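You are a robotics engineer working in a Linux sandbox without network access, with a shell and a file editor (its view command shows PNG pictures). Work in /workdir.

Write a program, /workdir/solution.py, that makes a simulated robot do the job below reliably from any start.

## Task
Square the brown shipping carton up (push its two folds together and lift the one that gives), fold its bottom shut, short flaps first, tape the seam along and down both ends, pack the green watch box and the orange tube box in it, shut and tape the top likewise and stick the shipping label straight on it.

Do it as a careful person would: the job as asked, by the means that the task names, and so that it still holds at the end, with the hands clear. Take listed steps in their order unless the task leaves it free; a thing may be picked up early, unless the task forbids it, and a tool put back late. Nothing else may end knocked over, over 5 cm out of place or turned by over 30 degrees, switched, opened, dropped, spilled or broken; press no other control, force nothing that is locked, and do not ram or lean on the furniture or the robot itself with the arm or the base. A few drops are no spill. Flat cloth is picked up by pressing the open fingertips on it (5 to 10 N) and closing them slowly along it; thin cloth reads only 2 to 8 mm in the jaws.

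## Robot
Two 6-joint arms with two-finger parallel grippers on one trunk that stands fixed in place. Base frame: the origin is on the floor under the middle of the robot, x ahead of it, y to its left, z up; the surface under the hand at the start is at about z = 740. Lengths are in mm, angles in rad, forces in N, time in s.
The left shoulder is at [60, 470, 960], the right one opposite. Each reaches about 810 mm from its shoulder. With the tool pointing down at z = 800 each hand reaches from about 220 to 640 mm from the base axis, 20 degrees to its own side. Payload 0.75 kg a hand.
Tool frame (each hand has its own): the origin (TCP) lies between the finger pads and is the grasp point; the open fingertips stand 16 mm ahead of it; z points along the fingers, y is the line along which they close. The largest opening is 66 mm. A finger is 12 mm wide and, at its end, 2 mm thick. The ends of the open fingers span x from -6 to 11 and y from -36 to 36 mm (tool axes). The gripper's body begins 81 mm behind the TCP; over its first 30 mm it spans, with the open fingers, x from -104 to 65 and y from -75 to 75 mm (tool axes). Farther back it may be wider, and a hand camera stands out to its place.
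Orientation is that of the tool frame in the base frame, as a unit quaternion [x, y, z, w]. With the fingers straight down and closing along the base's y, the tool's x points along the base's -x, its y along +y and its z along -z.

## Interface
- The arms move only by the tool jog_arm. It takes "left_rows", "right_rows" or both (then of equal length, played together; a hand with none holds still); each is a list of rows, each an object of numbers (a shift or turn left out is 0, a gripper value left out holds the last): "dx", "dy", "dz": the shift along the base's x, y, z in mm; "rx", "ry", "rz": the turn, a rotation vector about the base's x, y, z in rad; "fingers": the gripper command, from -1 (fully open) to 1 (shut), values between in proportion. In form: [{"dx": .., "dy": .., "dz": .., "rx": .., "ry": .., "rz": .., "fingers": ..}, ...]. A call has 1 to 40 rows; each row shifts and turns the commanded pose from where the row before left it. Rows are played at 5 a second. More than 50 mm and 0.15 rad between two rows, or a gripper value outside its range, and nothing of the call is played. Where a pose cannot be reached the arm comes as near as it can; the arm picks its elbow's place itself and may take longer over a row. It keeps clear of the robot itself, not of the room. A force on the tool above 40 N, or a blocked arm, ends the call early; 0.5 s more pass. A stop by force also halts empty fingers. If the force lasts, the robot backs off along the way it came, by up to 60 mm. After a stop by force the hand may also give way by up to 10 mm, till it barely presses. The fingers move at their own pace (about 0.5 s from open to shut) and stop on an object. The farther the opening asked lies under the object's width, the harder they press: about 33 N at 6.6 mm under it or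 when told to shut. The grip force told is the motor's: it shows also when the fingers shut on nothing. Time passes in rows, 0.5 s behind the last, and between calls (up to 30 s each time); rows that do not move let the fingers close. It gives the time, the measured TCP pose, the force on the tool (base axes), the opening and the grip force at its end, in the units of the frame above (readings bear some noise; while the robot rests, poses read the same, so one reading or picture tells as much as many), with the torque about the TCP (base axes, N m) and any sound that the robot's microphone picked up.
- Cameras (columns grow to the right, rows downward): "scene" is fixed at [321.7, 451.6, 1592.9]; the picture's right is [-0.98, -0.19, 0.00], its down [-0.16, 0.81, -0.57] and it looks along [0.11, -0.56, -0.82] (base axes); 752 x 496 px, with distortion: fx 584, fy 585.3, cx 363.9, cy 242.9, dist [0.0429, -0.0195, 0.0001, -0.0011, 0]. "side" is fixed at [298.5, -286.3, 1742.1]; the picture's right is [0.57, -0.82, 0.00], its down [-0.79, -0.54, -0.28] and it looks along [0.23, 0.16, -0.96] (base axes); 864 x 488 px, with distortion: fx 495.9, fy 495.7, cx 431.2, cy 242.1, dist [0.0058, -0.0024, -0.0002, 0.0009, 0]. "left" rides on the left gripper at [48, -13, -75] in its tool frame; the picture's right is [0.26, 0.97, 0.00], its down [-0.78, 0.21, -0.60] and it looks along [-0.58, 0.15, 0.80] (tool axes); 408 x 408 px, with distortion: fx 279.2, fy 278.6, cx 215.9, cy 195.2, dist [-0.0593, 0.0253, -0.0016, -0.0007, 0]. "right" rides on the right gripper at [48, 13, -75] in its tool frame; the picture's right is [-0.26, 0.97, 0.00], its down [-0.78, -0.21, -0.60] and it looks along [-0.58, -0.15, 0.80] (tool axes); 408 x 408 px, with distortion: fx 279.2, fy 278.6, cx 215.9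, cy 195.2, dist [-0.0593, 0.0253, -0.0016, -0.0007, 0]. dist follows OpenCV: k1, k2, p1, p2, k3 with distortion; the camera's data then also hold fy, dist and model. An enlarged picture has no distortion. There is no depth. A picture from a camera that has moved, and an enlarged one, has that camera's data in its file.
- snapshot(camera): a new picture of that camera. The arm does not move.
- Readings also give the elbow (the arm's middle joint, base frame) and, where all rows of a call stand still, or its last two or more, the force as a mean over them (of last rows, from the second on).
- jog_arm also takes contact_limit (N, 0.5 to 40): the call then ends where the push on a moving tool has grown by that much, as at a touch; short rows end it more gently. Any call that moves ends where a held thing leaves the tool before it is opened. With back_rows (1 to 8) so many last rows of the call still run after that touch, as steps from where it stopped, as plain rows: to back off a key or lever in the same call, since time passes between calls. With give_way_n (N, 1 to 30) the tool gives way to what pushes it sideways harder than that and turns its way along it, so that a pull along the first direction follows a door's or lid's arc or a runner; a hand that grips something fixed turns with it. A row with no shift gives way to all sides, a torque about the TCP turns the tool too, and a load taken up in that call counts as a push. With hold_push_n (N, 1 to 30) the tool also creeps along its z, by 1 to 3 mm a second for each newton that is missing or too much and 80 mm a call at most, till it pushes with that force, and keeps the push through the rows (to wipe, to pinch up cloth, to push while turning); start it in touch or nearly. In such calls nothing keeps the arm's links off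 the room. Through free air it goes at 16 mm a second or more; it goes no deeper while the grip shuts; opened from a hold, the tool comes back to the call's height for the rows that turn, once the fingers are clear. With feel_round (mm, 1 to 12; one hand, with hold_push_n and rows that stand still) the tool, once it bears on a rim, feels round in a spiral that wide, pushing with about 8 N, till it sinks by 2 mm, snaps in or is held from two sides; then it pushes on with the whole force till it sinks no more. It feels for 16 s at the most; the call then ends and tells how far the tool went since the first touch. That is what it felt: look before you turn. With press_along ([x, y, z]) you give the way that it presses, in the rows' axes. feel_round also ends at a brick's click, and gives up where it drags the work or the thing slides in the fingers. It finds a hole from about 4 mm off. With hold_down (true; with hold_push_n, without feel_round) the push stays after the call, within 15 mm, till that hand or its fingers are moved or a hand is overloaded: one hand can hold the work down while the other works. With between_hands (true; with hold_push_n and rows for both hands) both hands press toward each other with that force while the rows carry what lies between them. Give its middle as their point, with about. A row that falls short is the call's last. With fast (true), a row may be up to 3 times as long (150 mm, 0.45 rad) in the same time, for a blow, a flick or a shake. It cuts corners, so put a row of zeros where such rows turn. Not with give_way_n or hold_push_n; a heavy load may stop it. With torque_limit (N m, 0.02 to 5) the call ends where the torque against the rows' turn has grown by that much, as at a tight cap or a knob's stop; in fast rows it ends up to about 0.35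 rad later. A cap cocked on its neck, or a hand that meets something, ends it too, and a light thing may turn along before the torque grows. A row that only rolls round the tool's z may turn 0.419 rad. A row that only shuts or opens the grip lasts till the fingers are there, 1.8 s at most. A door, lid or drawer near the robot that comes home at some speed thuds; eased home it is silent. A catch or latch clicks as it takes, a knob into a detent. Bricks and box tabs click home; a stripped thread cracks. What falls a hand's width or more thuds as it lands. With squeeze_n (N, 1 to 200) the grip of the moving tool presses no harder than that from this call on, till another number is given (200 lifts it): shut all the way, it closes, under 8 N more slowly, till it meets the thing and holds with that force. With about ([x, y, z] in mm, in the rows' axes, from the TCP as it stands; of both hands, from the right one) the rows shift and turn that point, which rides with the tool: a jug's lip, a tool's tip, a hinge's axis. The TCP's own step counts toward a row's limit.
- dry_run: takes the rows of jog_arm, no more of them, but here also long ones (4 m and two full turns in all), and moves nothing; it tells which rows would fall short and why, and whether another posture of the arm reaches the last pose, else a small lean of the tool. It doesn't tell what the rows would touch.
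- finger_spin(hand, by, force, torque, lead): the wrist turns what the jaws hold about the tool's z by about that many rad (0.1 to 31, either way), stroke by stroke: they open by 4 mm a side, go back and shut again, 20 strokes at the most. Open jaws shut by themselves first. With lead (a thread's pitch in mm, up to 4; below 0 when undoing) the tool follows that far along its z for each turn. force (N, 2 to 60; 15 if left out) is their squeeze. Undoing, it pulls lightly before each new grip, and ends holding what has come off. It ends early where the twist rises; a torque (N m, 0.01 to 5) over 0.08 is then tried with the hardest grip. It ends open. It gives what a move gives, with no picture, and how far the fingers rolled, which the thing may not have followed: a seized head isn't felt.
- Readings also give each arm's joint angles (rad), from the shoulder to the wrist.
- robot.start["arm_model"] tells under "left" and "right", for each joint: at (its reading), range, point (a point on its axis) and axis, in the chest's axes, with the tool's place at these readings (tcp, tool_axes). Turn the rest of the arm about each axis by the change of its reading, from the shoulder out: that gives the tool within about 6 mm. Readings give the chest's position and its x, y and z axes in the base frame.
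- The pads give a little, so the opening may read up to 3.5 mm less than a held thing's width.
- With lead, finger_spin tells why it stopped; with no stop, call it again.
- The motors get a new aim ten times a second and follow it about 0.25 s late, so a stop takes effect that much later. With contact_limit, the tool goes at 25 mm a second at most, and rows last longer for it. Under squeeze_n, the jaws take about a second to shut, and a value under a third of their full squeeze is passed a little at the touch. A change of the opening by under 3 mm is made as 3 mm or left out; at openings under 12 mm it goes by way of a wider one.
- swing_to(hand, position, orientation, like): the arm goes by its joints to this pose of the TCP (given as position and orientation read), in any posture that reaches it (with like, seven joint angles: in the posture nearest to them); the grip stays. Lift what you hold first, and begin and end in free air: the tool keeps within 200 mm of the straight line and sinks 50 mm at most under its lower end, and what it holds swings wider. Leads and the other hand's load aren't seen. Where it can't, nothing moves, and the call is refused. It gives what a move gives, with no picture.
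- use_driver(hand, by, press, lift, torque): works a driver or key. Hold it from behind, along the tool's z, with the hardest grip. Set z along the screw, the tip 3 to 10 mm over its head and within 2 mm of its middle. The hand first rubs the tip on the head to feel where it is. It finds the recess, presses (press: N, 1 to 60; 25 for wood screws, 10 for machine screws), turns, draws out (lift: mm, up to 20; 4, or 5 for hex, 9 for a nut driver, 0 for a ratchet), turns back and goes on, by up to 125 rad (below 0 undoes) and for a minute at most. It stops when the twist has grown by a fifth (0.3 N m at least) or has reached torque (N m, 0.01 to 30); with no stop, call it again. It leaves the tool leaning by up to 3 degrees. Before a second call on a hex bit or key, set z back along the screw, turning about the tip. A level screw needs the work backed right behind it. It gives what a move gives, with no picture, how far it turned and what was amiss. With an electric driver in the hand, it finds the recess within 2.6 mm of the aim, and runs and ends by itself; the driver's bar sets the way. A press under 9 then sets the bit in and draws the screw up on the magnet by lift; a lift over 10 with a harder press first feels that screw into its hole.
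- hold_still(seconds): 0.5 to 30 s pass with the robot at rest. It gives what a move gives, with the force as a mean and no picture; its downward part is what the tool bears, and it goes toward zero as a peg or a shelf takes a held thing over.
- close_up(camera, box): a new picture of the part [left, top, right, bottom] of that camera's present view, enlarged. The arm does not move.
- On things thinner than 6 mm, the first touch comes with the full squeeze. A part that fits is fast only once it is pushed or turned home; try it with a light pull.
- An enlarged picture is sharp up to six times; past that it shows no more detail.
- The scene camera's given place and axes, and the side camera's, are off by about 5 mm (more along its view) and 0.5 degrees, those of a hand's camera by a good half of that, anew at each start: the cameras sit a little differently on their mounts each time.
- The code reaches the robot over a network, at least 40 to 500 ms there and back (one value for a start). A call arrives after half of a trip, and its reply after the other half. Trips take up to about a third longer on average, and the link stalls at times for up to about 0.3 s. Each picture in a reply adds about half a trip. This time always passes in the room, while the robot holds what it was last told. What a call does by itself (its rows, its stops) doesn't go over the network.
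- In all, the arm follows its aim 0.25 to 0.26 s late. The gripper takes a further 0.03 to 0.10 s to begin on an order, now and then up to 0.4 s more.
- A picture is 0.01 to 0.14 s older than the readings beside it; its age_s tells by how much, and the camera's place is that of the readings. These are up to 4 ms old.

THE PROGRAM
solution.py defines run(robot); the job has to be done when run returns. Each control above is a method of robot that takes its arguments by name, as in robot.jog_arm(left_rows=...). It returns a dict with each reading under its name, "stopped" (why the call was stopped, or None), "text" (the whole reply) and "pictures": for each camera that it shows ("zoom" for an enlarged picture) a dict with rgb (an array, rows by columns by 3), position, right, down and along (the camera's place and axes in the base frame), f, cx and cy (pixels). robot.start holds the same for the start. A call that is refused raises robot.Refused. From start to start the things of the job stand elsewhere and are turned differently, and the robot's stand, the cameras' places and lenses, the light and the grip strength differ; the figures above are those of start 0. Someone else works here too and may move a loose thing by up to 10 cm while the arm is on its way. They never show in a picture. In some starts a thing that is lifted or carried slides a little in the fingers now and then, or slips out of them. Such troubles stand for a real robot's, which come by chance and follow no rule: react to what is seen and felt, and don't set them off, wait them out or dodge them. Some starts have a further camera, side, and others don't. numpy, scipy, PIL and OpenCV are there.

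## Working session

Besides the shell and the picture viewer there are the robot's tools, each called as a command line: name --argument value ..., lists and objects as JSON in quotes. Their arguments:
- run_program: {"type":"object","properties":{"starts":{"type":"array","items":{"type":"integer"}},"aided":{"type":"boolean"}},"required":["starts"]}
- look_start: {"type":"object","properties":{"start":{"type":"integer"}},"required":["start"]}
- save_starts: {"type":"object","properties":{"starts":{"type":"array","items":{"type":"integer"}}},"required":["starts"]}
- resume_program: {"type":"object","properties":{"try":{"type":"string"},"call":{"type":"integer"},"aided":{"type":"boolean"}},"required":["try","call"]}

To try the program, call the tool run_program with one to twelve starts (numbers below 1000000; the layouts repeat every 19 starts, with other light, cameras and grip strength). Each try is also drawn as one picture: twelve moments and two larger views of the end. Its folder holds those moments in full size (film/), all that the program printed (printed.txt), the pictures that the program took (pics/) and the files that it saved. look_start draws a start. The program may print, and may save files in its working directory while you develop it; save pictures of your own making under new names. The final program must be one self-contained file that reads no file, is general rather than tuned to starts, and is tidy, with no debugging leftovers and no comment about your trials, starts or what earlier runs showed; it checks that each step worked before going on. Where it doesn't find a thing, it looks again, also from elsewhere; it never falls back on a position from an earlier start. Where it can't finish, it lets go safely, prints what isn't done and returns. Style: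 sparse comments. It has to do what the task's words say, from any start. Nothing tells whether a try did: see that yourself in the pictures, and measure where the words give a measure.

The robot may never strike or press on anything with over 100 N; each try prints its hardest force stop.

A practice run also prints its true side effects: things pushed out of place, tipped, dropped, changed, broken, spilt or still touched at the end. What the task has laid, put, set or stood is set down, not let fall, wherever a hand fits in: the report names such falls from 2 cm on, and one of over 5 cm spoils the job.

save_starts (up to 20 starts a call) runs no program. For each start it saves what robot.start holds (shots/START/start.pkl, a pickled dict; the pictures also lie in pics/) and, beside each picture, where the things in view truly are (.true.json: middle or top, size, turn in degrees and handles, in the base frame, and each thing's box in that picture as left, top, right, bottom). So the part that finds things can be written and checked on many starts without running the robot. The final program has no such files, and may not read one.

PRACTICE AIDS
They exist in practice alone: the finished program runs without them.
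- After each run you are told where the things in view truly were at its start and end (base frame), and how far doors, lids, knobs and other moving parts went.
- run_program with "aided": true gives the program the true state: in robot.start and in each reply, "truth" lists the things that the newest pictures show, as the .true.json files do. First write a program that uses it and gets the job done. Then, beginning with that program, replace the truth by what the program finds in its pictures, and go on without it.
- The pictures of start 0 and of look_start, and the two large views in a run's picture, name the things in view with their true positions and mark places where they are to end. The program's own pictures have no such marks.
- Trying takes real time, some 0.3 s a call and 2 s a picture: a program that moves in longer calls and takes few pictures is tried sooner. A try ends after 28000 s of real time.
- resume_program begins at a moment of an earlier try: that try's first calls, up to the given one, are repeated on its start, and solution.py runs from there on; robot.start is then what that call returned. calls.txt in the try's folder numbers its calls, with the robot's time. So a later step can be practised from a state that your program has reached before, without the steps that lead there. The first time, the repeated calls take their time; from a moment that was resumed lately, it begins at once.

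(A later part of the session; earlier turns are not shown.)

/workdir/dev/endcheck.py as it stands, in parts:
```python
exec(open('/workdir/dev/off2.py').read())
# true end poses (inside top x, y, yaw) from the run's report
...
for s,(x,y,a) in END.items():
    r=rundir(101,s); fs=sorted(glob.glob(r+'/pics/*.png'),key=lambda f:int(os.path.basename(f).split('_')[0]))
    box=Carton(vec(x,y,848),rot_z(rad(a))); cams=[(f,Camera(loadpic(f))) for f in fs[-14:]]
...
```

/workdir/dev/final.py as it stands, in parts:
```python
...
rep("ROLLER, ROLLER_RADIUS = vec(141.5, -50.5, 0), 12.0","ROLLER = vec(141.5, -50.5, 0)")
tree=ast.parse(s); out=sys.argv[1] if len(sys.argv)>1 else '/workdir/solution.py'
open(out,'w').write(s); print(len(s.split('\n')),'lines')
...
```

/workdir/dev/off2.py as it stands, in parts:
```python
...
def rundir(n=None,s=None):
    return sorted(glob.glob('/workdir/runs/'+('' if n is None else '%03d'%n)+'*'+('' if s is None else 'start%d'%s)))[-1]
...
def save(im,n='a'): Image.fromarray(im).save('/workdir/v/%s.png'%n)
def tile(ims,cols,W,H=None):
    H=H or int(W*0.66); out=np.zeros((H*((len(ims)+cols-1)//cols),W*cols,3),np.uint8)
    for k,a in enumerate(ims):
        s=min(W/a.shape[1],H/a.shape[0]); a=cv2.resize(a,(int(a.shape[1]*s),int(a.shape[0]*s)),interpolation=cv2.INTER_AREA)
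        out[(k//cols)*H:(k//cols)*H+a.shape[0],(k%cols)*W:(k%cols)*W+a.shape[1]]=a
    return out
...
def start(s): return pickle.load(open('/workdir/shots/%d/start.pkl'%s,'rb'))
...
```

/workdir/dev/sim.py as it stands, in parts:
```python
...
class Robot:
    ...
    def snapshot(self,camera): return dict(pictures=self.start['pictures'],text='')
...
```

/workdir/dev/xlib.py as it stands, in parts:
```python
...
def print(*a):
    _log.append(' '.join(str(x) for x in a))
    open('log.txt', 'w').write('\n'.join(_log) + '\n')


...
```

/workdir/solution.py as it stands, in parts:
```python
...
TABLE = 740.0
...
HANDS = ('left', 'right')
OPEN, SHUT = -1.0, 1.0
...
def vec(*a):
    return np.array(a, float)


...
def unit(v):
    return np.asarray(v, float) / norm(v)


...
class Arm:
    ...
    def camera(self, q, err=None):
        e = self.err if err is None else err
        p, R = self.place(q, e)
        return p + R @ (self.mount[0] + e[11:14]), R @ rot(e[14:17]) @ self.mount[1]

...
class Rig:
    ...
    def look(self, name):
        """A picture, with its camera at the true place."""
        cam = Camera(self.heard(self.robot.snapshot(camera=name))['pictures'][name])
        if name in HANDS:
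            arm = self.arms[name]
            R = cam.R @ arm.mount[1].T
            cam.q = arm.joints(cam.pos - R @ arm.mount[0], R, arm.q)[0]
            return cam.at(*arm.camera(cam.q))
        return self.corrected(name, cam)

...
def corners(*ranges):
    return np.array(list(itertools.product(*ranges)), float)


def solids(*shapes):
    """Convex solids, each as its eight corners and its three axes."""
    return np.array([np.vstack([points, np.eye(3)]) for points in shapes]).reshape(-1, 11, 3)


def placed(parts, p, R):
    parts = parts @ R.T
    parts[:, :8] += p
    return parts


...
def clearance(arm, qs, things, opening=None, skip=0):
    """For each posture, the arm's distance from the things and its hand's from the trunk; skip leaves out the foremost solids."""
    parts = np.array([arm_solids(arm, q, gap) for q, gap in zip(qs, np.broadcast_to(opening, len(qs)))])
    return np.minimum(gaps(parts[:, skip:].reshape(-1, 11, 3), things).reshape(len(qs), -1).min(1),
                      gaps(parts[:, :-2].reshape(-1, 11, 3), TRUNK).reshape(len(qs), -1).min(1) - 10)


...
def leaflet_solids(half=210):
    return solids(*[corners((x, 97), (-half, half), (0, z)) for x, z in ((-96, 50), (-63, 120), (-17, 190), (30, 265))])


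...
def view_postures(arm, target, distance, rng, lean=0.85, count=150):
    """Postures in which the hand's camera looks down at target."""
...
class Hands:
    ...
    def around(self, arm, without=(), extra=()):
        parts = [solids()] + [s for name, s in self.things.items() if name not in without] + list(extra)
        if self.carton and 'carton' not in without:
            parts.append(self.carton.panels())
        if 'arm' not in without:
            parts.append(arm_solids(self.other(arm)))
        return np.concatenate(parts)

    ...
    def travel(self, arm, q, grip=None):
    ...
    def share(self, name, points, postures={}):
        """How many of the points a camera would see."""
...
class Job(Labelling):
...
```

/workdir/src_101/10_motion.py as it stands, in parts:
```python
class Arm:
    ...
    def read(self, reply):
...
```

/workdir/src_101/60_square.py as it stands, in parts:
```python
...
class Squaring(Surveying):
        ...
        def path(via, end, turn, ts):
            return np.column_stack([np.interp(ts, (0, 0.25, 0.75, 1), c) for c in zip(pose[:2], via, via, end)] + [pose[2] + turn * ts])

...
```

View /workdir/v/a.png

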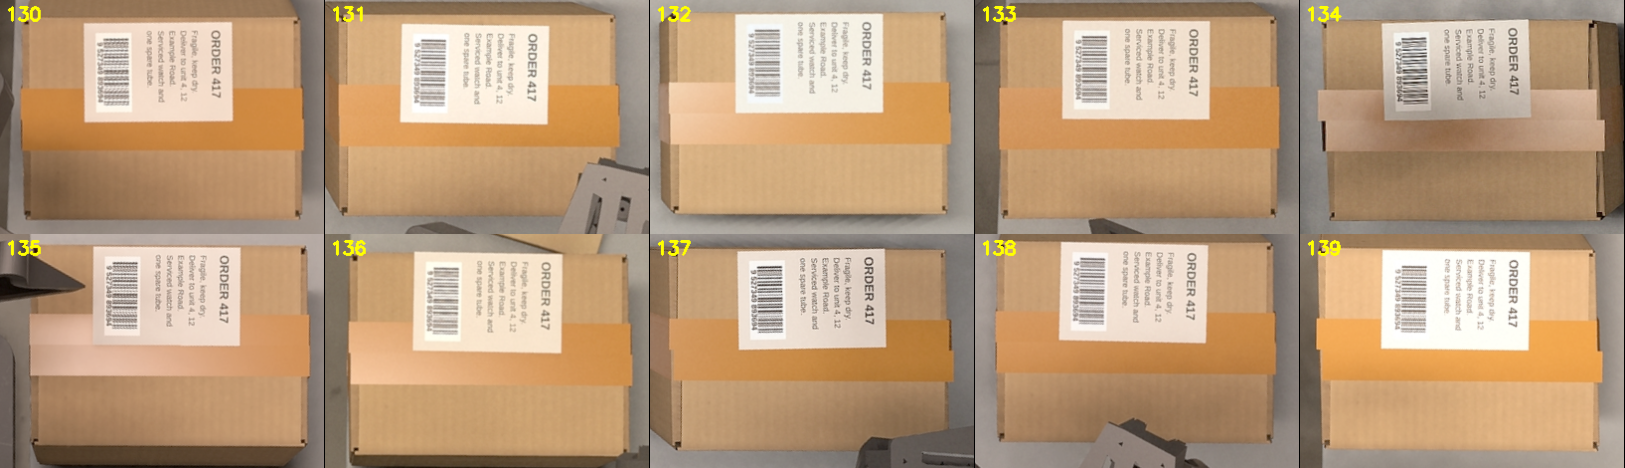

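View /workdir/v/b.png

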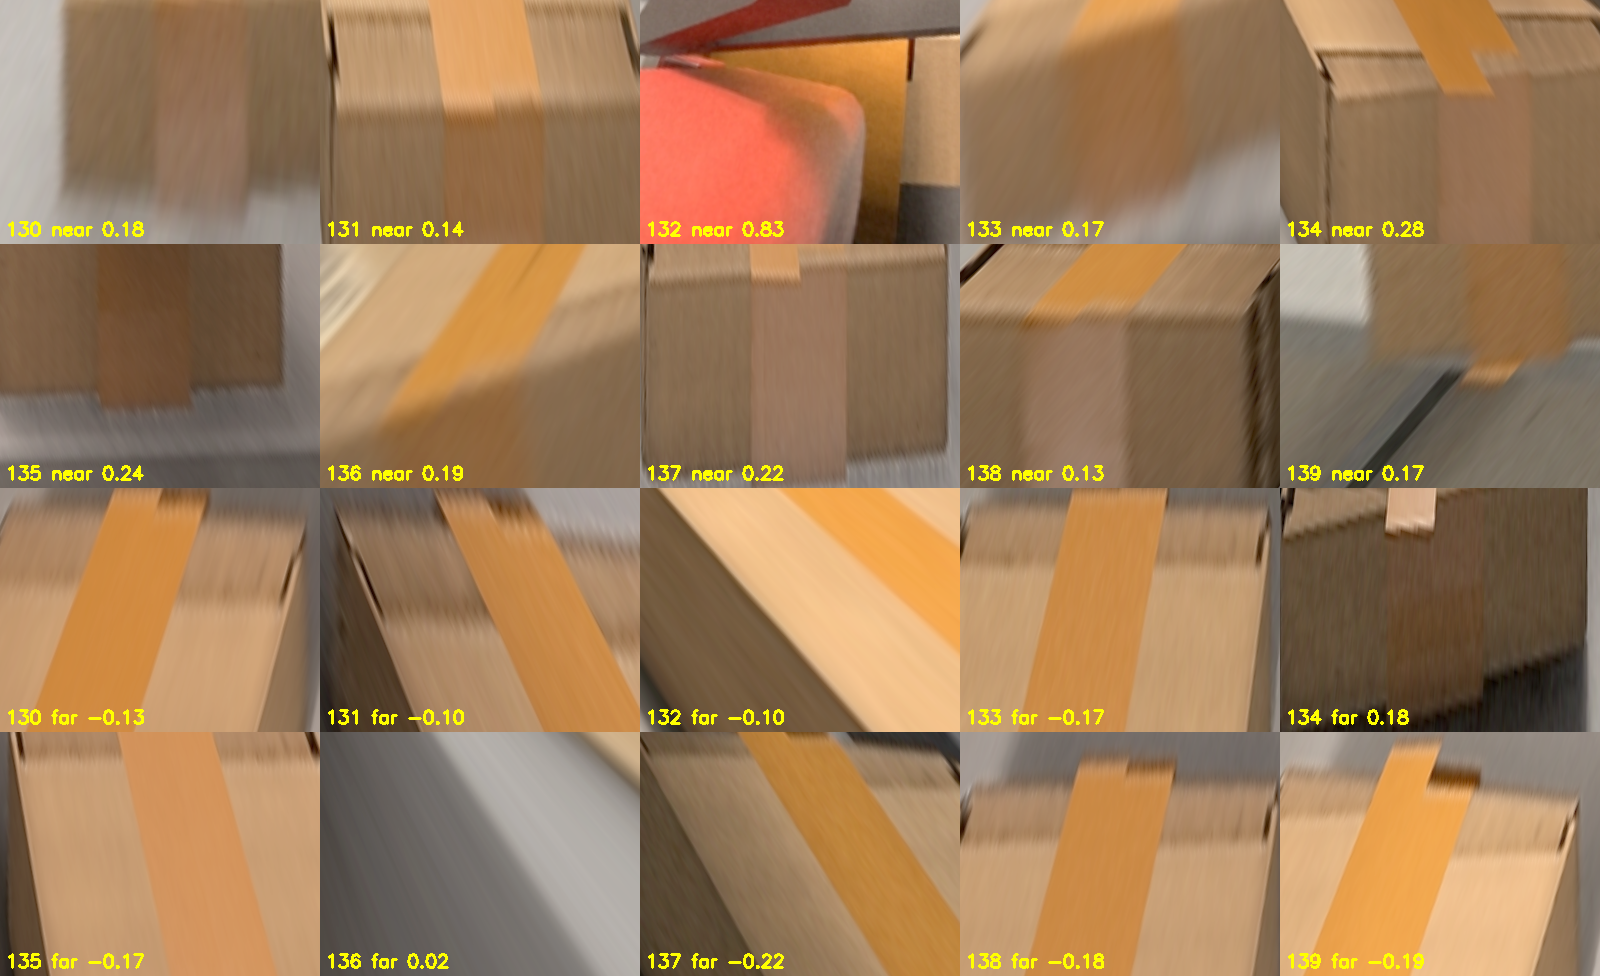

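```bash
cd /workdir; sed -n 1,110p src/80_label.py; tail -14 solution.py
```

```text
LABEL_HELD, LABEL_ASIDE = 12.0, 38.0


def label_pose(P, d, pitch, turn, flip):
    """The pads lie square to the label; the hand may come in from a side."""
    return with_point(TIP, P, chisel(d, pitch, flip) @ rot_y(flip * rad(turn)))


class Labelling(Packing):
    label_grip = None

    def lowering(self, turn, flip):
        """The label's far end touches first, and the rest follows."""
        d, far = self.carton.R[:, 0], self.carton.at(LABEL[0] / 2, LABEL_ASIDE, CARD)
        steps = ((45, 54, 40), (45, 54, 0), (42, 45, 0), (38, 30, 0), (36, 15, 0), (36, 7, 0))
        return [label_pose(far - (LABEL[0] - LABEL_HELD) * pointing(d, slope) + up * Z, d, pitch, turn, flip) for pitch, slope, up in steps]

    def take_label(self):
        rig, left = self.rig, self.left
        pose = self.find('label', left, 1, 300)
        pinch, d = on_table(pose, vec(LABEL_HELD - LABEL[0] / 2, 0, FEEDER[2])), rot_z(pose[2])[:, 0]

        def peel(tilt, turn, flip):
            p, R = label_pose(pinch, d, tilt, turn, flip)
            before = p - 32 * unit(R[:, 2] * (1, 1, 0))
            way = [label_pose(pinch + s * (0.2 * d + 0.7 * Z), d, pitch, turn, flip) for s, pitch in ((25, 35), (130, 45), (170, 45))]
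            return [(before + 45 * Z, R), (before, R), (p, R)] + way

        grips = [(turn, flip) for turn in (0, -15, -8, -22, -30, 8, -38) for flip in (1, -1) if left.posture(self.lowering(turn, flip))[1] > 0.02]
        option, way, q = self.choose(left, peel, [(tilt, *grip) for tilt in (15, 24) for grip in grips],
                                     self.around(left, ('label',), [self.things['label'][:1]]), opening=[24] * 3 + [0] * 3, enough=10)
        left.tip = TIP
        self.travel(left, q, 1 - 24 / 33)
        self.still_there('label')
        for pose in way[1:3]:
            rig.move({left: [pose]}, step=12)
            rig.settle(left)
        self.note('at label')
        rig.go(left, grip=SHUT, rest=4)
        self.note('pinched')
        rig.move({left: way[3:]}, step=8, turn=0.06)
        self.note('peeled')
        self.hold(left, block(left.point + 55 * pointing(d, 54), chisel(d, 54), (LABEL[1], 12, LABEL[0] - 14)))
        self.label_grip = option[1:]
        self.tried.add('label')

    def lay_label(self):
        rig, left, right = self.rig, self.left, self.right
        self.see_carton(right, False)
        box, way = self.carton, self.lowering(*self.label_grip)
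        self.travel(left, min(left.postures(way), key=lambda t: abs(t[0] - left.goal_q).sum() + 20 * (t[1] < 0))[0])
        rig.settle(left)
        self.note('laying')
        for pose in way[1:]:
            rig.move({left: [pose]}, step=6)
            rig.settle(left, tries=1)
        left.let_go()
        self.label_grip = None
        self.note('laying')

        def press(heading, flip, x=35, over=40):
            return [with_point(TIP, box.at(x, LABEL_ASIDE, CARD + up), fork(box.heading(heading), 75, flip)) for up in (over, 0)]

        right.tip = TIP
        option, pressing, q = self.choose(right, press, [(h, f) for h in (90, 120, 150) for f in (1, -1)], self.around(right, ('carton',)), opening=0)
        self.travel(right, q, SHUT)
        rig.move({right: pressing[1:]}, loads={right: -10 * Z}, step=8, rest=3)
        rig.go(left, grip=0.6, rest=3)
        rig.shift(left, -30 * box.R[:, 0] + 2 * Z, step=5)
        self.note('laying')
        self.leave(left, 60 * Z - 30 * box.R[:, 0])
        self.park(left)
        for x in (0, -38):
            rig.move({right: [(right.goal[0] + 12 * Z, None)]}, loads={right: 0 * Z})
            rig.move({right: press(*option, x, 12)}, loads={right: [0 * Z, -10 * Z]}, step=8, rest=3)
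        self.leave(right, 60 * Z)
        self.note('laying')

    def label_askew(self):
        """The label's angle to the seam in degrees, or None if it is not on the carton."""
        box = self.carton
        model = label_model(box.p[2] + CARD - TABLE)
        for attempt in range(2):
            self.watch(self.right, self.carton_points(), 350, attempt > 0)
            views = self.views(self.carton_points())
            pose, clear, shown = model.fit(views, model.search(views, box.p - 70, box.p + 70, 10, box.yaw + np.radians(range(-40, 41, 8))), 15)
            like = model.resemblance(views, pose)
            self.matched('label', views, pose, clear, shown, like)
            if clear > 0.3 and like > 0.2:
                return math.degrees(wrap(pose[2] - box.yaw))
        return None

    def label(self):
        if not self.label_grip and ('label' not in self.tried or self.label_askew() is None):
            self.park(self.right)
            self.take_label()
        if self.label_grip:
            self.lay_label()
        askew = self.label_askew()
        self.planned(('askew', askew))
        if askew is None or abs(askew) > 8:
            raise Trouble('the label does not lie straight on the carton')
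                    act(arm)


def run(robot):
    job = Job(robot)
    steps = job.steps()
    for i, step in enumerate(steps):
        try:
            job.persist(*step)
        except Exception as why:
            job.give_up()
            print('Stopped: %s. Not done: %s.' % (why, '; '.join(name for name, _ in steps[i:])))
            return
    print('The carton is packed, taped and labelled.')
```

```bash
cd /workdir; cat > dev/botcheck.py <<'P'
exec(open('/workdir/dev/off2.py').read())
# the program's own pictures right after each taping: the first 'right' picture that follows a zoom after the long run of gauge pictures
ims=[]
for s in range(130,140):
    fs=sorted(glob.glob(rundir(101,s)+'/pics/*.png'),key=lambda f:int(os.path.basename(f).split('_')[0])); kinds=[f[:-4].split('_')[-1] for f in fs]
    ends=[i for i in range(14,len(fs)) if kinds[i]!='right' and all(k=='right' for k in kinds[i-14:i])]
    print(s,[os.path.basename(fs[i]) for i in ends])
    i=ends[0]; j=kinds.index('right',i)
    for f in (fs[i],fs[j]):
        im=np.array(Image.open(f).convert('RGB')); im=cv2.resize(im,(320,320)); cv2.putText(im,'%d %s'%(s,os.path.basename(f)[:-4]),(5,20),0,0.6,(255,255,0),2); ims.append(im)
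save(tile(ims[0::2]+ims[1::2],5,320,320),'a')
P
python3 dev/botcheck.py
```

```text
130 ['383_zoom.png', '768_zoom.png']
131 ['449_zoom.png', '866_zoom.png']
132 ['366_zoom.png', '745_zoom.png']
133 ['378_zoom.png', '776_zoom.png']
134 ['377_zoom.png', '728_zoom.png']
135 ['414_zoom.png', '799_zoom.png']
136 ['419_zoom.png', '818_zoom.png']
137 ['477_zoom.png', '863_zoom.png']
138 ['381_zoom.png', '760_zoom.png']
139 ['402_zoom.png', '817_zoom.png']
```

View /workdir/v/a.png

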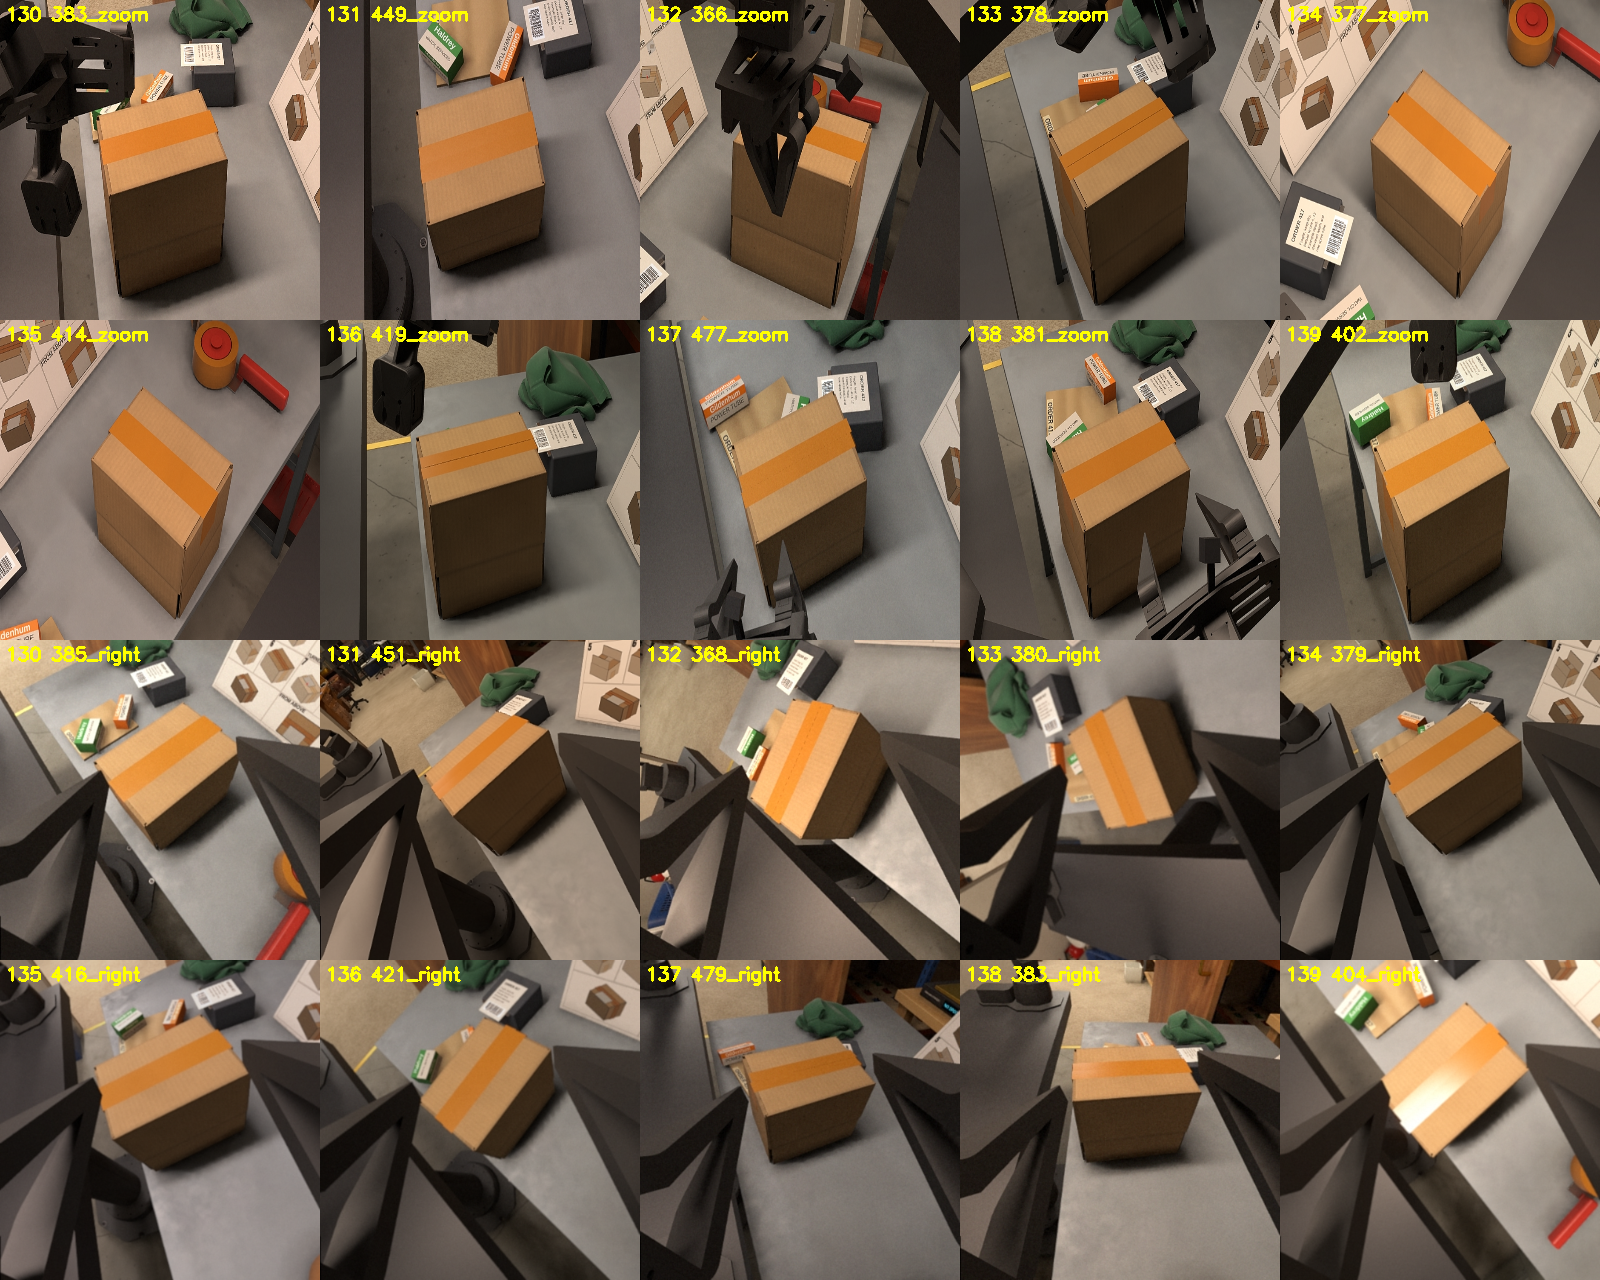

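```bash
cd /workdir; cmp solution.py clean_101.py && echo same
grep -n "def view_postures" -A18 src/*.py | cut -d- -f3- | cut -c1-170
cat > dev/look_ends.py <<'P'


def run(robot):
    job = Job(robot)
    right = job.right
    job.things = {'table': solids(corners((180, 1100), (-900, 900), (300, TABLE + 70))),
                  'leaflet': placed(leaflet_solids(500), vec(740, -200, TABLE), np.eye(3)),
                  'box': solids(corners((250, 510), (-265, 0), (TABLE, 855)))}
    for P, n in ((vec(490, -115, 795), X), (vec(270, -115, 795), -X)):
        qs = [q for d in (220, 270, 320) for _ in range(4) for q in view_postures(right, P, d, job.rng, 0.85)]
        qs.sort(key=lambda q: -unit(right.camera(q)[0] - P) @ n)
        points = P + corners((0,), (-60, 0, 60), (-45, 0, 45))
        good = (q for q in qs if clearance(right, [q], job.around(right), 66)[0] > 30 and job.share('right', points, {right: q}) > 0.75)
        for q in itertools.islice(good, 0, 6, 5):
            print('facing', unit(right.camera(q)[0] - P) @ n)
            job.travel(right, q, OPEN)
            job.rig.look('right')
P
python3 - <<'P'
s=open('/workdir/clean_101.py').read(); s=s[:s.index('\n\ndef run(robot):')]+open('/workdir/dev/look_ends.py').read(); open('/workdir/solution.py','w').write(s)
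P
python3 -m py_compile solution.py; for s in $(seq 130 139); do echo $s $(tail -1 runs/101_start$s/calls.txt); done
```

```text
same
src/30_flat.py:98:def view_postures(arm, target, distance, rng, lean=0.85, count=150):
    """Postures in which the hand's camera looks down at target."""
    found = []
    for _ in range(30 * count):
        along = rot_z(rng.uniform(-math.pi, math.pi)) @ rot_y(lean * rng.uniform() ** 0.7) @ -Z
        C = frame(along, rng.normal(size=3))
        R = C @ arm.mount[1].T
        q, room = arm.solve(target - rng.uniform(0.87, 1.13) * distance * (along - 0.12 * C[:, 1]) - R @ arm.mount[0],
                            R, vec(0.8, 0.3, 1.2, 0, 1.2, 0))
        if room > 0.08 and q[4] > 0.4 and abs(q[3]) < 1.5:
            found.append(q)
            if len(found) == count:
                break
    return found


def telling_views(arm, postures, count):
    """Those postures that together tell most about the arm's errors."""
    views, chosen, known = [], [], np.eye(17)
130 767 1111.5 s jog_arm
131 854 1480.7 s jog_arm
132 737 1229.0 s jog_arm
133 775 1108.4 s jog_arm
134 723 1043.1 s jog_arm
135 794 1154.6 s jog_arm
136 813 1313.1 s jog_arm
137 860 1306.6 s jog_arm
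138 757 1235.5 s jog_arm
139 811 1296.9 s jog_arm
```

resume_program --try "101_start130" --call 767

```text
start 130: the program crashed; ended at 1112 s after 0 calls; force stops 0; side effects: none; picture: runs/102_start130/film.png
truly, at the start (base frame, mm): brown shipping carton middle [376.0, -72.0, 742.0], turned -76.0 degrees; green watch box middle [322.0, 195.0, 770.0], turned 47.0 degrees; brown shipping carton inside top [330.0, -84.0, 818.0], turned -76.0 degrees; orange tube box middle [447.0, 209.0, 768.0], turned 47.0 degrees; shipping label middle [577.0, 234.0, 815.0], turned -104.0 degrees; brown shipping carton left bottom flap middle [284.0, -65.0, 748.0], turned to 0.0 degrees (shut 90.0, open 0.0); brown shipping carton front bottom flap middle [288.0, -95.0, 742.0], turned to 0.0 degrees (shut 90.0, open 0.0); brown shipping carton left wall middle [369.0, -43.0, 748.0], turned to 2.0 degrees (shut 90.0, open 0.0); order board middle [361.0, 232.0, 744.0], turned -90.0 degrees; brown shipping carton back bottom flap middle [325.0, -240.0, 751.0], turned to 0.0 degrees (shut 90.0, open 0.0); brown shipping carton left top flap middle [453.0, -21.0, 748.0], turned to 0.0 degrees (shut 90.0, open 0.0); brown shipping carton back wall middle [414.0, -218.0, 751.0], turned to 178.0 degrees (shut 90.0, open 0.0); brown shipping carton front top flap middle [465.0, -50.0, 742.0], turned to 0.0 degrees (shut 90.0, open 0.0); brown shipping carton right bottom flap middle [336.0, -269.0, 744.0], turned to -0.0 degrees (shut 90.0, open 0.0); brown shipping carton right wall middle [421.0, -247.0, 744.0], turned to 2.0 degrees (shut 90.0, open 0.0); brown shipping carton back top flap middle [502.0, -195.0, 751.0], turned to 0.0 degrees (shut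 90.0, open 0.0)
truly, at the end (base frame, mm): brown shipping carton middle [359.0, -22.0, 795.0], turned 2.0 degrees; green watch box middle [366.0, -119.0, 766.0], turned 92.0 degrees; brown shipping carton inside top [362.0, -99.0, 748.0], turned 2.0 degrees; orange tube box middle [366.0, -102.0, 806.0], turned -88.0 degrees; shipping label middle [358.0, -63.0, 850.0], turned -87.0 degrees; brown shipping carton back top flap middle [365.0, -137.0, 848.0], turned to 90.3 degrees (shut 90.0, open 0.0); brown shipping carton left top flap middle [294.0, -101.0, 843.0], turned to 91.3 degrees (shut 90.0, open 0.0); brown shipping carton back wall middle [366.0, -176.0, 795.0], turned to 90.5 degrees (shut 90.0, open 0.0); order board middle [361.0, 232.0, 744.0], turned -90.0 degrees; brown shipping carton front top flap middle [361.0, -60.0, 848.0], turned to 90.4 degrees (shut 90.0, open 0.0); brown shipping carton left wall middle [256.0, -103.0, 795.0], turned to 89.5 degrees (shut 90.0, open 0.0); brown shipping carton right top flap middle [431.0, -96.0, 843.0], turned to 91.9 degrees (shut 90.0, open 0.0); red tape gun middle [440.0, -417.0, 769.0], turned 7.0 degrees; brown shipping carton back bottom flap middle [365.0, -137.0, 742.0], turned to 90.0 degrees (shut 90.0, open 0.0); brown shipping carton left bottom flap middle [294.0, -101.0, 745.0], turned to 89.7 degrees (shut 90.0, open 0.0); brown shipping carton right wall middle [469.0, -95.0, 795.0], turned to 89.5 degrees (shut 90.0, open 0.0)
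truly, parts that move: brown shipping carton left bottom flap turns from 90 (shut) to 0 (open) degrees: 0 at the start, 0 to 168.9 on the way, 89.7 at the end; brown shipping carton front bottom flap turns from 90 (shut) to 0 (open) degrees: 0 at the start, -4.7 to 90.5 on the way, 90 at the end; brown shipping carton left wall turns from 90 (shut) to 0 (open) degrees: 2 at the start, 2 to 135 on the way, 89.5 at the end; brown shipping carton back bottom flap turns from 90 (shut) to 0 (open) degrees: 0 at the start, -91.8 to 90.6 on the way, 90 at the end; brown shipping carton left top flap turns from 90 (shut) to 0 (open) degrees: 0 at the start, 0 to 165.3 on the way, 91.3 at the end; brown shipping carton back wall turns from 90 (shut) to 0 (open) degrees: 178 at the start, 45 to 178 on the way, 90.5 at the end; brown shipping carton front top flap turns from 90 (shut) to 0 (open) degrees: 0 at the start, -67.8 to 90.5 on the way, 90.4 at the end; brown shipping carton right bottom flap turns from 90 (shut) to 0 (open) degrees: -0 at the start, -0 to 166.6 on the way, 89.7 at the end
Traceback (most recent call last):
  File "solution.py", line 2585, in run
    qs = [q for d in (220, 270, 320) for _ in range(4) for q in view_postures(right, P, d, job.rng, 0.85)]
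                                                                ~~~~~~~~~~~~~^^^^^^^^^^^^^^^^^^^^^^^^^^^^
  File "solution.py", line 1041, in view_postures
    R = C @ arm.mount[1].T
            ^^^^^^^^^
AttributeError: 'Arm' object has no attribute 'mount'. Did you mean: 'point'?
```

```bash
cd /workdir; python3 - <<'P'
v=open('/workdir/dev/look_ends.py').read()
if 'snapshot' not in v:
    v=v.replace("    job = Job(robot)\n","    robot.start['pictures'] = {h: robot.snapshot(camera=h)['pictures'][h] for h in HANDS}\n    job = Job(robot)\n")
    open('/workdir/dev/look_ends.py','w').write(v)
s=open('/workdir/clean_101.py').read(); open('/workdir/solution.py','w').write(s[:s.index('\n\ndef run(robot):')]+v)
P
python3 -m py_compile solution.py; tail -19 solution.py | head -6
```

```text
                    act(arm)


def run(robot):
    robot.start['pictures'] = {h: robot.snapshot(camera=h)['pictures'][h] for h in HANDS}
    job = Job(robot)
```

resume_program --try "101_start130" --call 767

```text
start 130: the program ran to its end; ended at 1133 s after 11 calls; force stops 0; side effects: none; picture: runs/103_start130/film.png
truly, at the start (base frame, mm): brown shipping carton middle [376.0, -72.0, 742.0], turned -76.0 degrees; green watch box middle [322.0, 195.0, 770.0], turned 47.0 degrees; brown shipping carton inside top [330.0, -84.0, 818.0], turned -76.0 degrees; orange tube box middle [447.0, 209.0, 768.0], turned 47.0 degrees; shipping label middle [577.0, 234.0, 815.0], turned -104.0 degrees; brown shipping carton left bottom flap middle [284.0, -65.0, 748.0], turned to 0.0 degrees (shut 90.0, open 0.0); brown shipping carton front bottom flap middle [288.0, -95.0, 742.0], turned to 0.0 degrees (shut 90.0, open 0.0); brown shipping carton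 left wall middle [369.0, -43.0, 748.0], turned to 2.0 degrees (shut 90.0, open 0.0); order board middle [361.0, 232.0, 744.0], turned -90.0 degrees; brown shipping carton back bottom flap middle [325.0, -240.0, 751.0], turned to 0.0 degrees (shut 90.0, open 0.0); brown shipping carton left top flap middle [453.0, -21.0, 748.0], turned to 0.0 degrees (shut 90.0, open 0.0); brown shipping carton back wall middle [414.0, -218.0, 751.0], turned to 178.0 degrees (shut 90.0, open 0.0); brown shipping carton front top flap middle [465.0, -50.0, 742.0], turned to 0.0 degrees (shut 90.0, open 0.0); brown shipping carton right bottom flap middle [336.0, -269.0, 744.0], turned to -0.0 degrees (shut 90.0, open 0.0); brown shipping carton right wall middle [421.0, -247.0, 744.0], turned to 2.0 degrees (shut 90.0, open 0.0); brown shipping carton back top flap middle [502.0, -195.0, 751.0], turned to 0.0 degrees (shut 90.0, open 0.0)
truly, at the end (base frame, mm): brown shipping carton middle [359.0, -22.0, 795.0], turned 2.0 degrees; green watch box middle [366.0, -119.0, 766.0], turned 92.0 degrees; brown shipping carton inside top [362.0, -99.0, 748.0], turned 2.0 degrees; orange tube box middle [366.0, -102.0, 806.0], turned -88.0 degrees; shipping label middle [358.0, -63.0, 850.0], turned -87.0 degrees; brown shipping carton left top flap middle [294.0, -101.0, 843.0], turned to 91.3 degrees (shut 90.0, open 0.0); brown shipping carton left wall middle [256.0, -103.0, 795.0], turned to 89.5 degrees (shut 90.0, open 0.0); brown shipping carton front top flap middle [361.0, -60.0, 848.0], turned to 90.4 degrees (shut 90.0, open 0.0); brown shipping carton left bottom flap middle [294.0, -101.0, 745.0], turned to 89.7 degrees (shut 90.0, open 0.0); brown shipping carton back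 top flap middle [365.0, -137.0, 848.0], turned to 90.3 degrees (shut 90.0, open 0.0); brown shipping carton back wall middle [366.0, -176.0, 795.0], turned to 90.5 degrees (shut 90.0, open 0.0); brown shipping carton front bottom flap middle [361.0, -60.0, 742.0], turned to 90.0 degrees (shut 90.0, open 0.0); order board middle [361.0, 232.0, 744.0], turned -90.0 degrees; brown shipping carton back bottom flap middle [365.0, -137.0, 742.0], turned to 90.0 degrees (shut 90.0, open 0.0); brown shipping carton right top flap middle [431.0, -96.0, 843.0], turned to 91.9 degrees (shut 90.0, open 0.0); brown shipping carton right wall middle [469.0, -95.0, 795.0], turned to 89.5 degrees (shut 90.0, open 0.0)
truly, parts that move: brown shipping carton left bottom flap turns from 90 (shut) to 0 (open) degrees: 0 at the start, 0 to 168.9 on the way, 89.7 at the end; brown shipping carton front bottom flap turns from 90 (shut) to 0 (open) degrees: 0 at the start, -4.7 to 90.5 on the way, 90 at the end; brown shipping carton left wall turns from 90 (shut) to 0 (open) degrees: 2 at the start, 2 to 135 on the way, 89.5 at the end; brown shipping carton back bottom flap turns from 90 (shut) to 0 (open) degrees: 0 at the start, -91.8 to 90.6 on the way, 90 at the end; brown shipping carton left top flap turns from 90 (shut) to 0 (open) degrees: 0 at the start, 0 to 165.3 on the way, 91.3 at the end; brown shipping carton back wall turns from 90 (shut) to 0 (open) degrees: 178 at the start, 45 to 178 on the way, 90.5 at the end; brown shipping carton front top flap turns from 90 (shut) to 0 (open) degrees: 0 at the start, -67.8 to 90.5 on the way, 90.4 at the end; brown shipping carton right bottom flap turns from 90 (shut) to 0 (open) degrees: -0 at the start, -0 to 166.6 on the way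, 89.7 at the end
facing 0.5979497983636265
facing 0.518410040908556
facing 0.723261173684025
facing 0.7008909397147147
```

```bash
cd /workdir; cp solution.py dev/viewer_build.py; cp clean_101.py solution.py; cmp solution.py runs/101_start130/solution.py && echo restored; ls runs/103_start130/pics | grep png; python3 - <<'P'
import glob,cv2,numpy as np
fs=sorted(glob.glob('/workdir/runs/103_start130/pics/*right.png'))[-4:]
cv2.imwrite('/workdir/v/a.png',np.hstack([cv2.resize(cv2.imread(f),(300,300)) for f in fs]))
P
```

```text
restored
824_left.png
825_right.png
827_right.png
829_right.png
832_right.png
834_right.png
```

View /workdir/v/a.png

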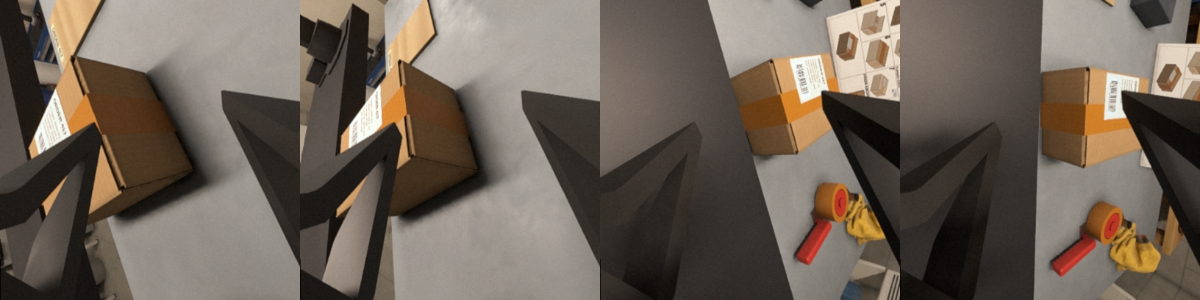

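```bash
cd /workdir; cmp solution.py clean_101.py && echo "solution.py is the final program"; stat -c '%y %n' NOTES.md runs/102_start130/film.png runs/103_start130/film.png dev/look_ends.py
```

```text
solution.py is the final program
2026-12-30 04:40:41.978868767 +0000 NOTES.md
1970-01-01 00:00:00.000000000 +0000 runs/102_start130/film.png
1970-01-01 00:00:00.000000000 +0000 runs/103_start130/film.png
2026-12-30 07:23:53.053129744 +0000 dev/look_ends.py
```

```bash
cd /workdir; cp dev/viewer_build.py solution.py
```

```text
(no output)
```

resume_program --try "101_start132" --call 737

```text
start 132: the program ran to its end; ended at 1256 s after 11 calls; force stops 0; side effects: none; picture: runs/104_start132/film.png
truly, at the start (base frame, mm): brown shipping carton middle [457.0, -143.0, 742.0], turned -82.0 degrees; green watch box middle [334.0, 257.0, 770.0], turned 177.0 degrees; brown shipping carton inside top [410.0, -150.0, 818.0], turned -82.0 degrees; orange tube box middle [292.0, 169.0, 768.0], turned 179.0 degrees; shipping label middle [570.0, 149.0, 815.0], turned -103.0 degrees; brown shipping carton left bottom flap middle [366.0, -126.0, 748.0], turned to 0.0 degrees (shut 90.0, open 0.0); brown shipping carton front bottom flap middle [367.0, -156.0, 742.0], turned to 0.0 degrees (shut 90.0, open 0.0); brown shipping carton left wall middle [453.0, -113.0, 748.0], turned to 2.0 degrees (shut 90.0, open 0.0); brown shipping carton back bottom flap middle [389.0, -305.0, 751.0], turned to 0.0 degrees (shut 90.0, open 0.0); order board middle [370.0, 181.0, 744.0], turned -96.0 degrees; brown shipping carton back wall middle [479.0, -291.0, 751.0], turned to 178.0 degrees (shut 90.0, open 0.0); brown shipping carton left top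 flap middle [539.0, -100.0, 748.0], turned to 0.0 degrees (shut 90.0, open 0.0); brown shipping carton front top flap middle [547.0, -130.0, 742.0], turned to 0.0 degrees (shut 90.0, open 0.0); brown shipping carton back top flap middle [569.0, -278.0, 751.0], turned to 0.0 degrees (shut 90.0, open 0.0); label feeder middle [595.0, 143.0, 777.0], turned -103.0 degrees
truly, at the end (base frame, mm): brown shipping carton middle [363.0, -23.0, 795.0], turned 0.0 degrees; green watch box middle [366.0, -119.0, 764.0], turned 91.0 degrees; orange tube box middle [364.0, -109.0, 804.0], turned 91.0 degrees; shipping label middle [363.0, -61.0, 850.0], turned -90.0 degrees; brown shipping carton left top flap middle [295.0, -100.0, 843.0], turned to 92.4 degrees (shut 90.0, open 0.0); brown shipping carton left wall middle [257.0, -101.0, 795.0], turned to 89.5 degrees (shut 90.0, open 0.0); brown shipping carton front top flap middle [363.0, -61.0, 848.0], turned to 90.5 degrees (shut 90.0, open 0.0); brown shipping carton back top flap middle [365.0, -139.0, 848.0], turned to 90.3 degrees (shut 90.0, open 0.0); brown shipping carton left bottom flap middle [295.0, -100.0, 745.0], turned to 89.7 degrees (shut 90.0, open 0.0); brown shipping carton back wall middle [365.0, -177.0, 795.0], turned to 90.5 degrees (shut 90.0, open 0.0); brown shipping carton front bottom flap middle [363.0, -61.0, 742.0], turned to 90.0 degrees (shut 90.0, open 0.0); brown shipping carton back bottom flap middle [365.0, -139.0, 742.0], turned to 90.0 degrees (shut 90.0, open 0.0); brown shipping carton right top flap middle [433.0, -100.0, 843.0], turned to 92.1 degrees (shut 90.0, open 0.0); order board middle [370.0, 181.0, 744.0], turned -96.0 degrees; brown shipping carton right wall middle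 [471.0, -99.0, 795.0], turned to 89.5 degrees (shut 90.0, open 0.0)
truly, parts that move: brown shipping carton left bottom flap turns from 90 (shut) to 0 (open) degrees: 0 at the start, 0 to 164.4 on the way, 89.7 at the end; brown shipping carton front bottom flap turns from 90 (shut) to 0 (open) degrees: 0 at the start, -4.9 to 90 on the way, 90 at the end; brown shipping carton left wall turns from 90 (shut) to 0 (open) degrees: 2 at the start, 2 to 135 on the way, 89.5 at the end; brown shipping carton back bottom flap turns from 90 (shut) to 0 (open) degrees: 0 at the start, -92.7 to 90.5 on the way, 90 at the end; brown shipping carton back wall turns from 90 (shut) to 0 (open) degrees: 178 at the start, 45 to 178 on the way, 90.5 at the end; brown shipping carton left top flap turns from 90 (shut) to 0 (open) degrees: 0 at the start, 0 to 165.4 on the way, 92.4 at the end; brown shipping carton front top flap turns from 90 (shut) to 0 (open) degrees: 0 at the start, -69.4 to 90.5 on the way, 90.5 at the end; brown shipping carton back top flap turns from 90 (shut) to 0 (open) degrees: 0 at the start, -74.1 to 90.5 on the way, 90.3 at the end
facing 0.5979497983636275
facing 0.5185147172993807
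facing 0.7232611736840251
facing 0.6908156263731771
```

resume_program --try "101_start131" --call 854

```text
start 131: the program ran to its end; ended at 1506 s after 11 calls; force stops 0; side effects: none; picture: runs/105_start131/film.png
truly, at the start (base frame, mm): green watch box middle [343.0, 135.0, 770.0], turned -46.0 degrees; brown shipping carton inside top [401.0, -158.0, 818.0], turned -72.0 degrees; orange tube box middle [496.0, 104.0, 768.0], turned -124.0 degrees; shipping label middle [601.0, 123.0, 815.0], turned -88.0 degrees; brown shipping carton front bottom flap middle [359.0, -172.0, 742.0], turned to 0.0 degrees (shut 90.0, open 0.0); brown shipping carton back bottom flap middle [405.0, -315.0, 751.0], turned to 0.0 degrees (shut 90.0, open 0.0); brown shipping carton left bottom flap middle [353.0, -142.0, 748.0], turned to 0.0 degrees (shut 90.0, open 0.0); brown shipping carton back wall middle [492.0, -286.0, 751.0], turned to 178.0 degrees (shut 90.0, open 0.0); brown shipping carton left wall middle [436.0, -115.0, 748.0], turned to 2.0 degrees (shut 90.0, open 0.0); brown shipping carton left top flap middle [519.0, -88.0, 748.0], turned to 0.0 degrees (shut 90.0, open 0.0); brown shipping carton front top flap middle [532.0, -115.0, 742.0], turned to 0.0 degrees (shut 90.0, open 0.0); brown shipping carton back top flap middle [579.0, -258.0, 751.0], turned to 0.0 degrees (shut 90.0, open 0.0); red tape gun middle [474.0, -511.0, 769.0], turned 11.0 degrees
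truly, at the end (base frame, mm): brown shipping carton middle [398.0, -20.0, 795.0], turned 0.0 degrees; green watch box middle [398.0, -112.0, 764.0], turned -90.0 degrees; brown shipping carton inside top [398.0, -97.0, 748.0], turned 0.0 degrees; orange tube box middle [399.0, -104.0, 804.0], turned 91.0 degrees; shipping label middle [395.0, -64.0, 851.0], turned -91.0 degrees; brown shipping carton left wall middle [291.0, -97.0, 795.0], turned to 89.6 degrees (shut 90.0, open 0.0); brown shipping carton left top flap middle [329.0, -96.0, 844.0], turned to 90.0 degrees (shut 90.0, open 0.0); brown shipping carton left bottom flap middle [329.0, -96.0, 745.0], turned to 89.7 degrees (shut 90.0, open 0.0); brown shipping carton back top flap middle [399.0, -135.0, 848.0], turned to 90.1 degrees (shut 90.0, open 0.0); brown shipping carton front top flap middle [398.0, -58.0, 848.0], turned to 90.3 degrees (shut 90.0, open 0.0); brown shipping carton back wall middle [398.0, -173.0, 795.0], turned to 90.4 degrees (shut 90.0, open 0.0); brown shipping carton back bottom flap middle [399.0, -135.0, 742.0], turned to 90.0 degrees (shut 90.0, open 0.0); brown shipping carton front bottom flap middle [398.0, -58.0, 742.0], turned to 90.0 degrees (shut 90.0, open 0.0); brown shipping carton right top flap middle [467.0, -97.0, 844.0], turned to 90.0 degrees (shut 90.0, open 0.0); order board middle [420.0, 170.0, 744.0], turned -90.0 degrees
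truly, parts that move: brown shipping carton front bottom flap turns from 90 (shut) to 0 (open) degrees: 0 at the start, -4.3 to 90.3 on the way, 90 at the end; brown shipping carton back bottom flap turns from 90 (shut) to 0 (open) degrees: 0 at the start, -84.4 to 90.8 on the way, 90 at the end; brown shipping carton left bottom flap turns from 90 (shut) to 0 (open) degrees: 0 at the start, 0 to 168.3 on the way, 89.7 at the end; brown shipping carton back wall turns from 90 (shut) to 0 (open) degrees: 178 at the start, 45 to 178 on the way, 90.4 at the end; brown shipping carton left wall turns from 90 (shut) to 0 (open) degrees: 2 at the start, 2 to 135 on the way, 89.6 at the end; brown shipping carton left top flap turns from 90 (shut) to 0 (open) degrees: 0 at the start, 0 to 166.3 on the way, 90 at the end; brown shipping carton front top flap turns from 90 (shut) to 0 (open) degrees: 0 at the start, -68.4 to 90.3 on the way, 90.3 at the end; brown shipping carton back top flap turns from 90 (shut) to 0 (open) degrees: 0 at the start, -74.1 to 90.3 on the way, 90.1 at the end
facing 0.5979497983636269
facing 0.5199154610622101
facing 0.7232611736840252
facing 0.7008909397147148
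```

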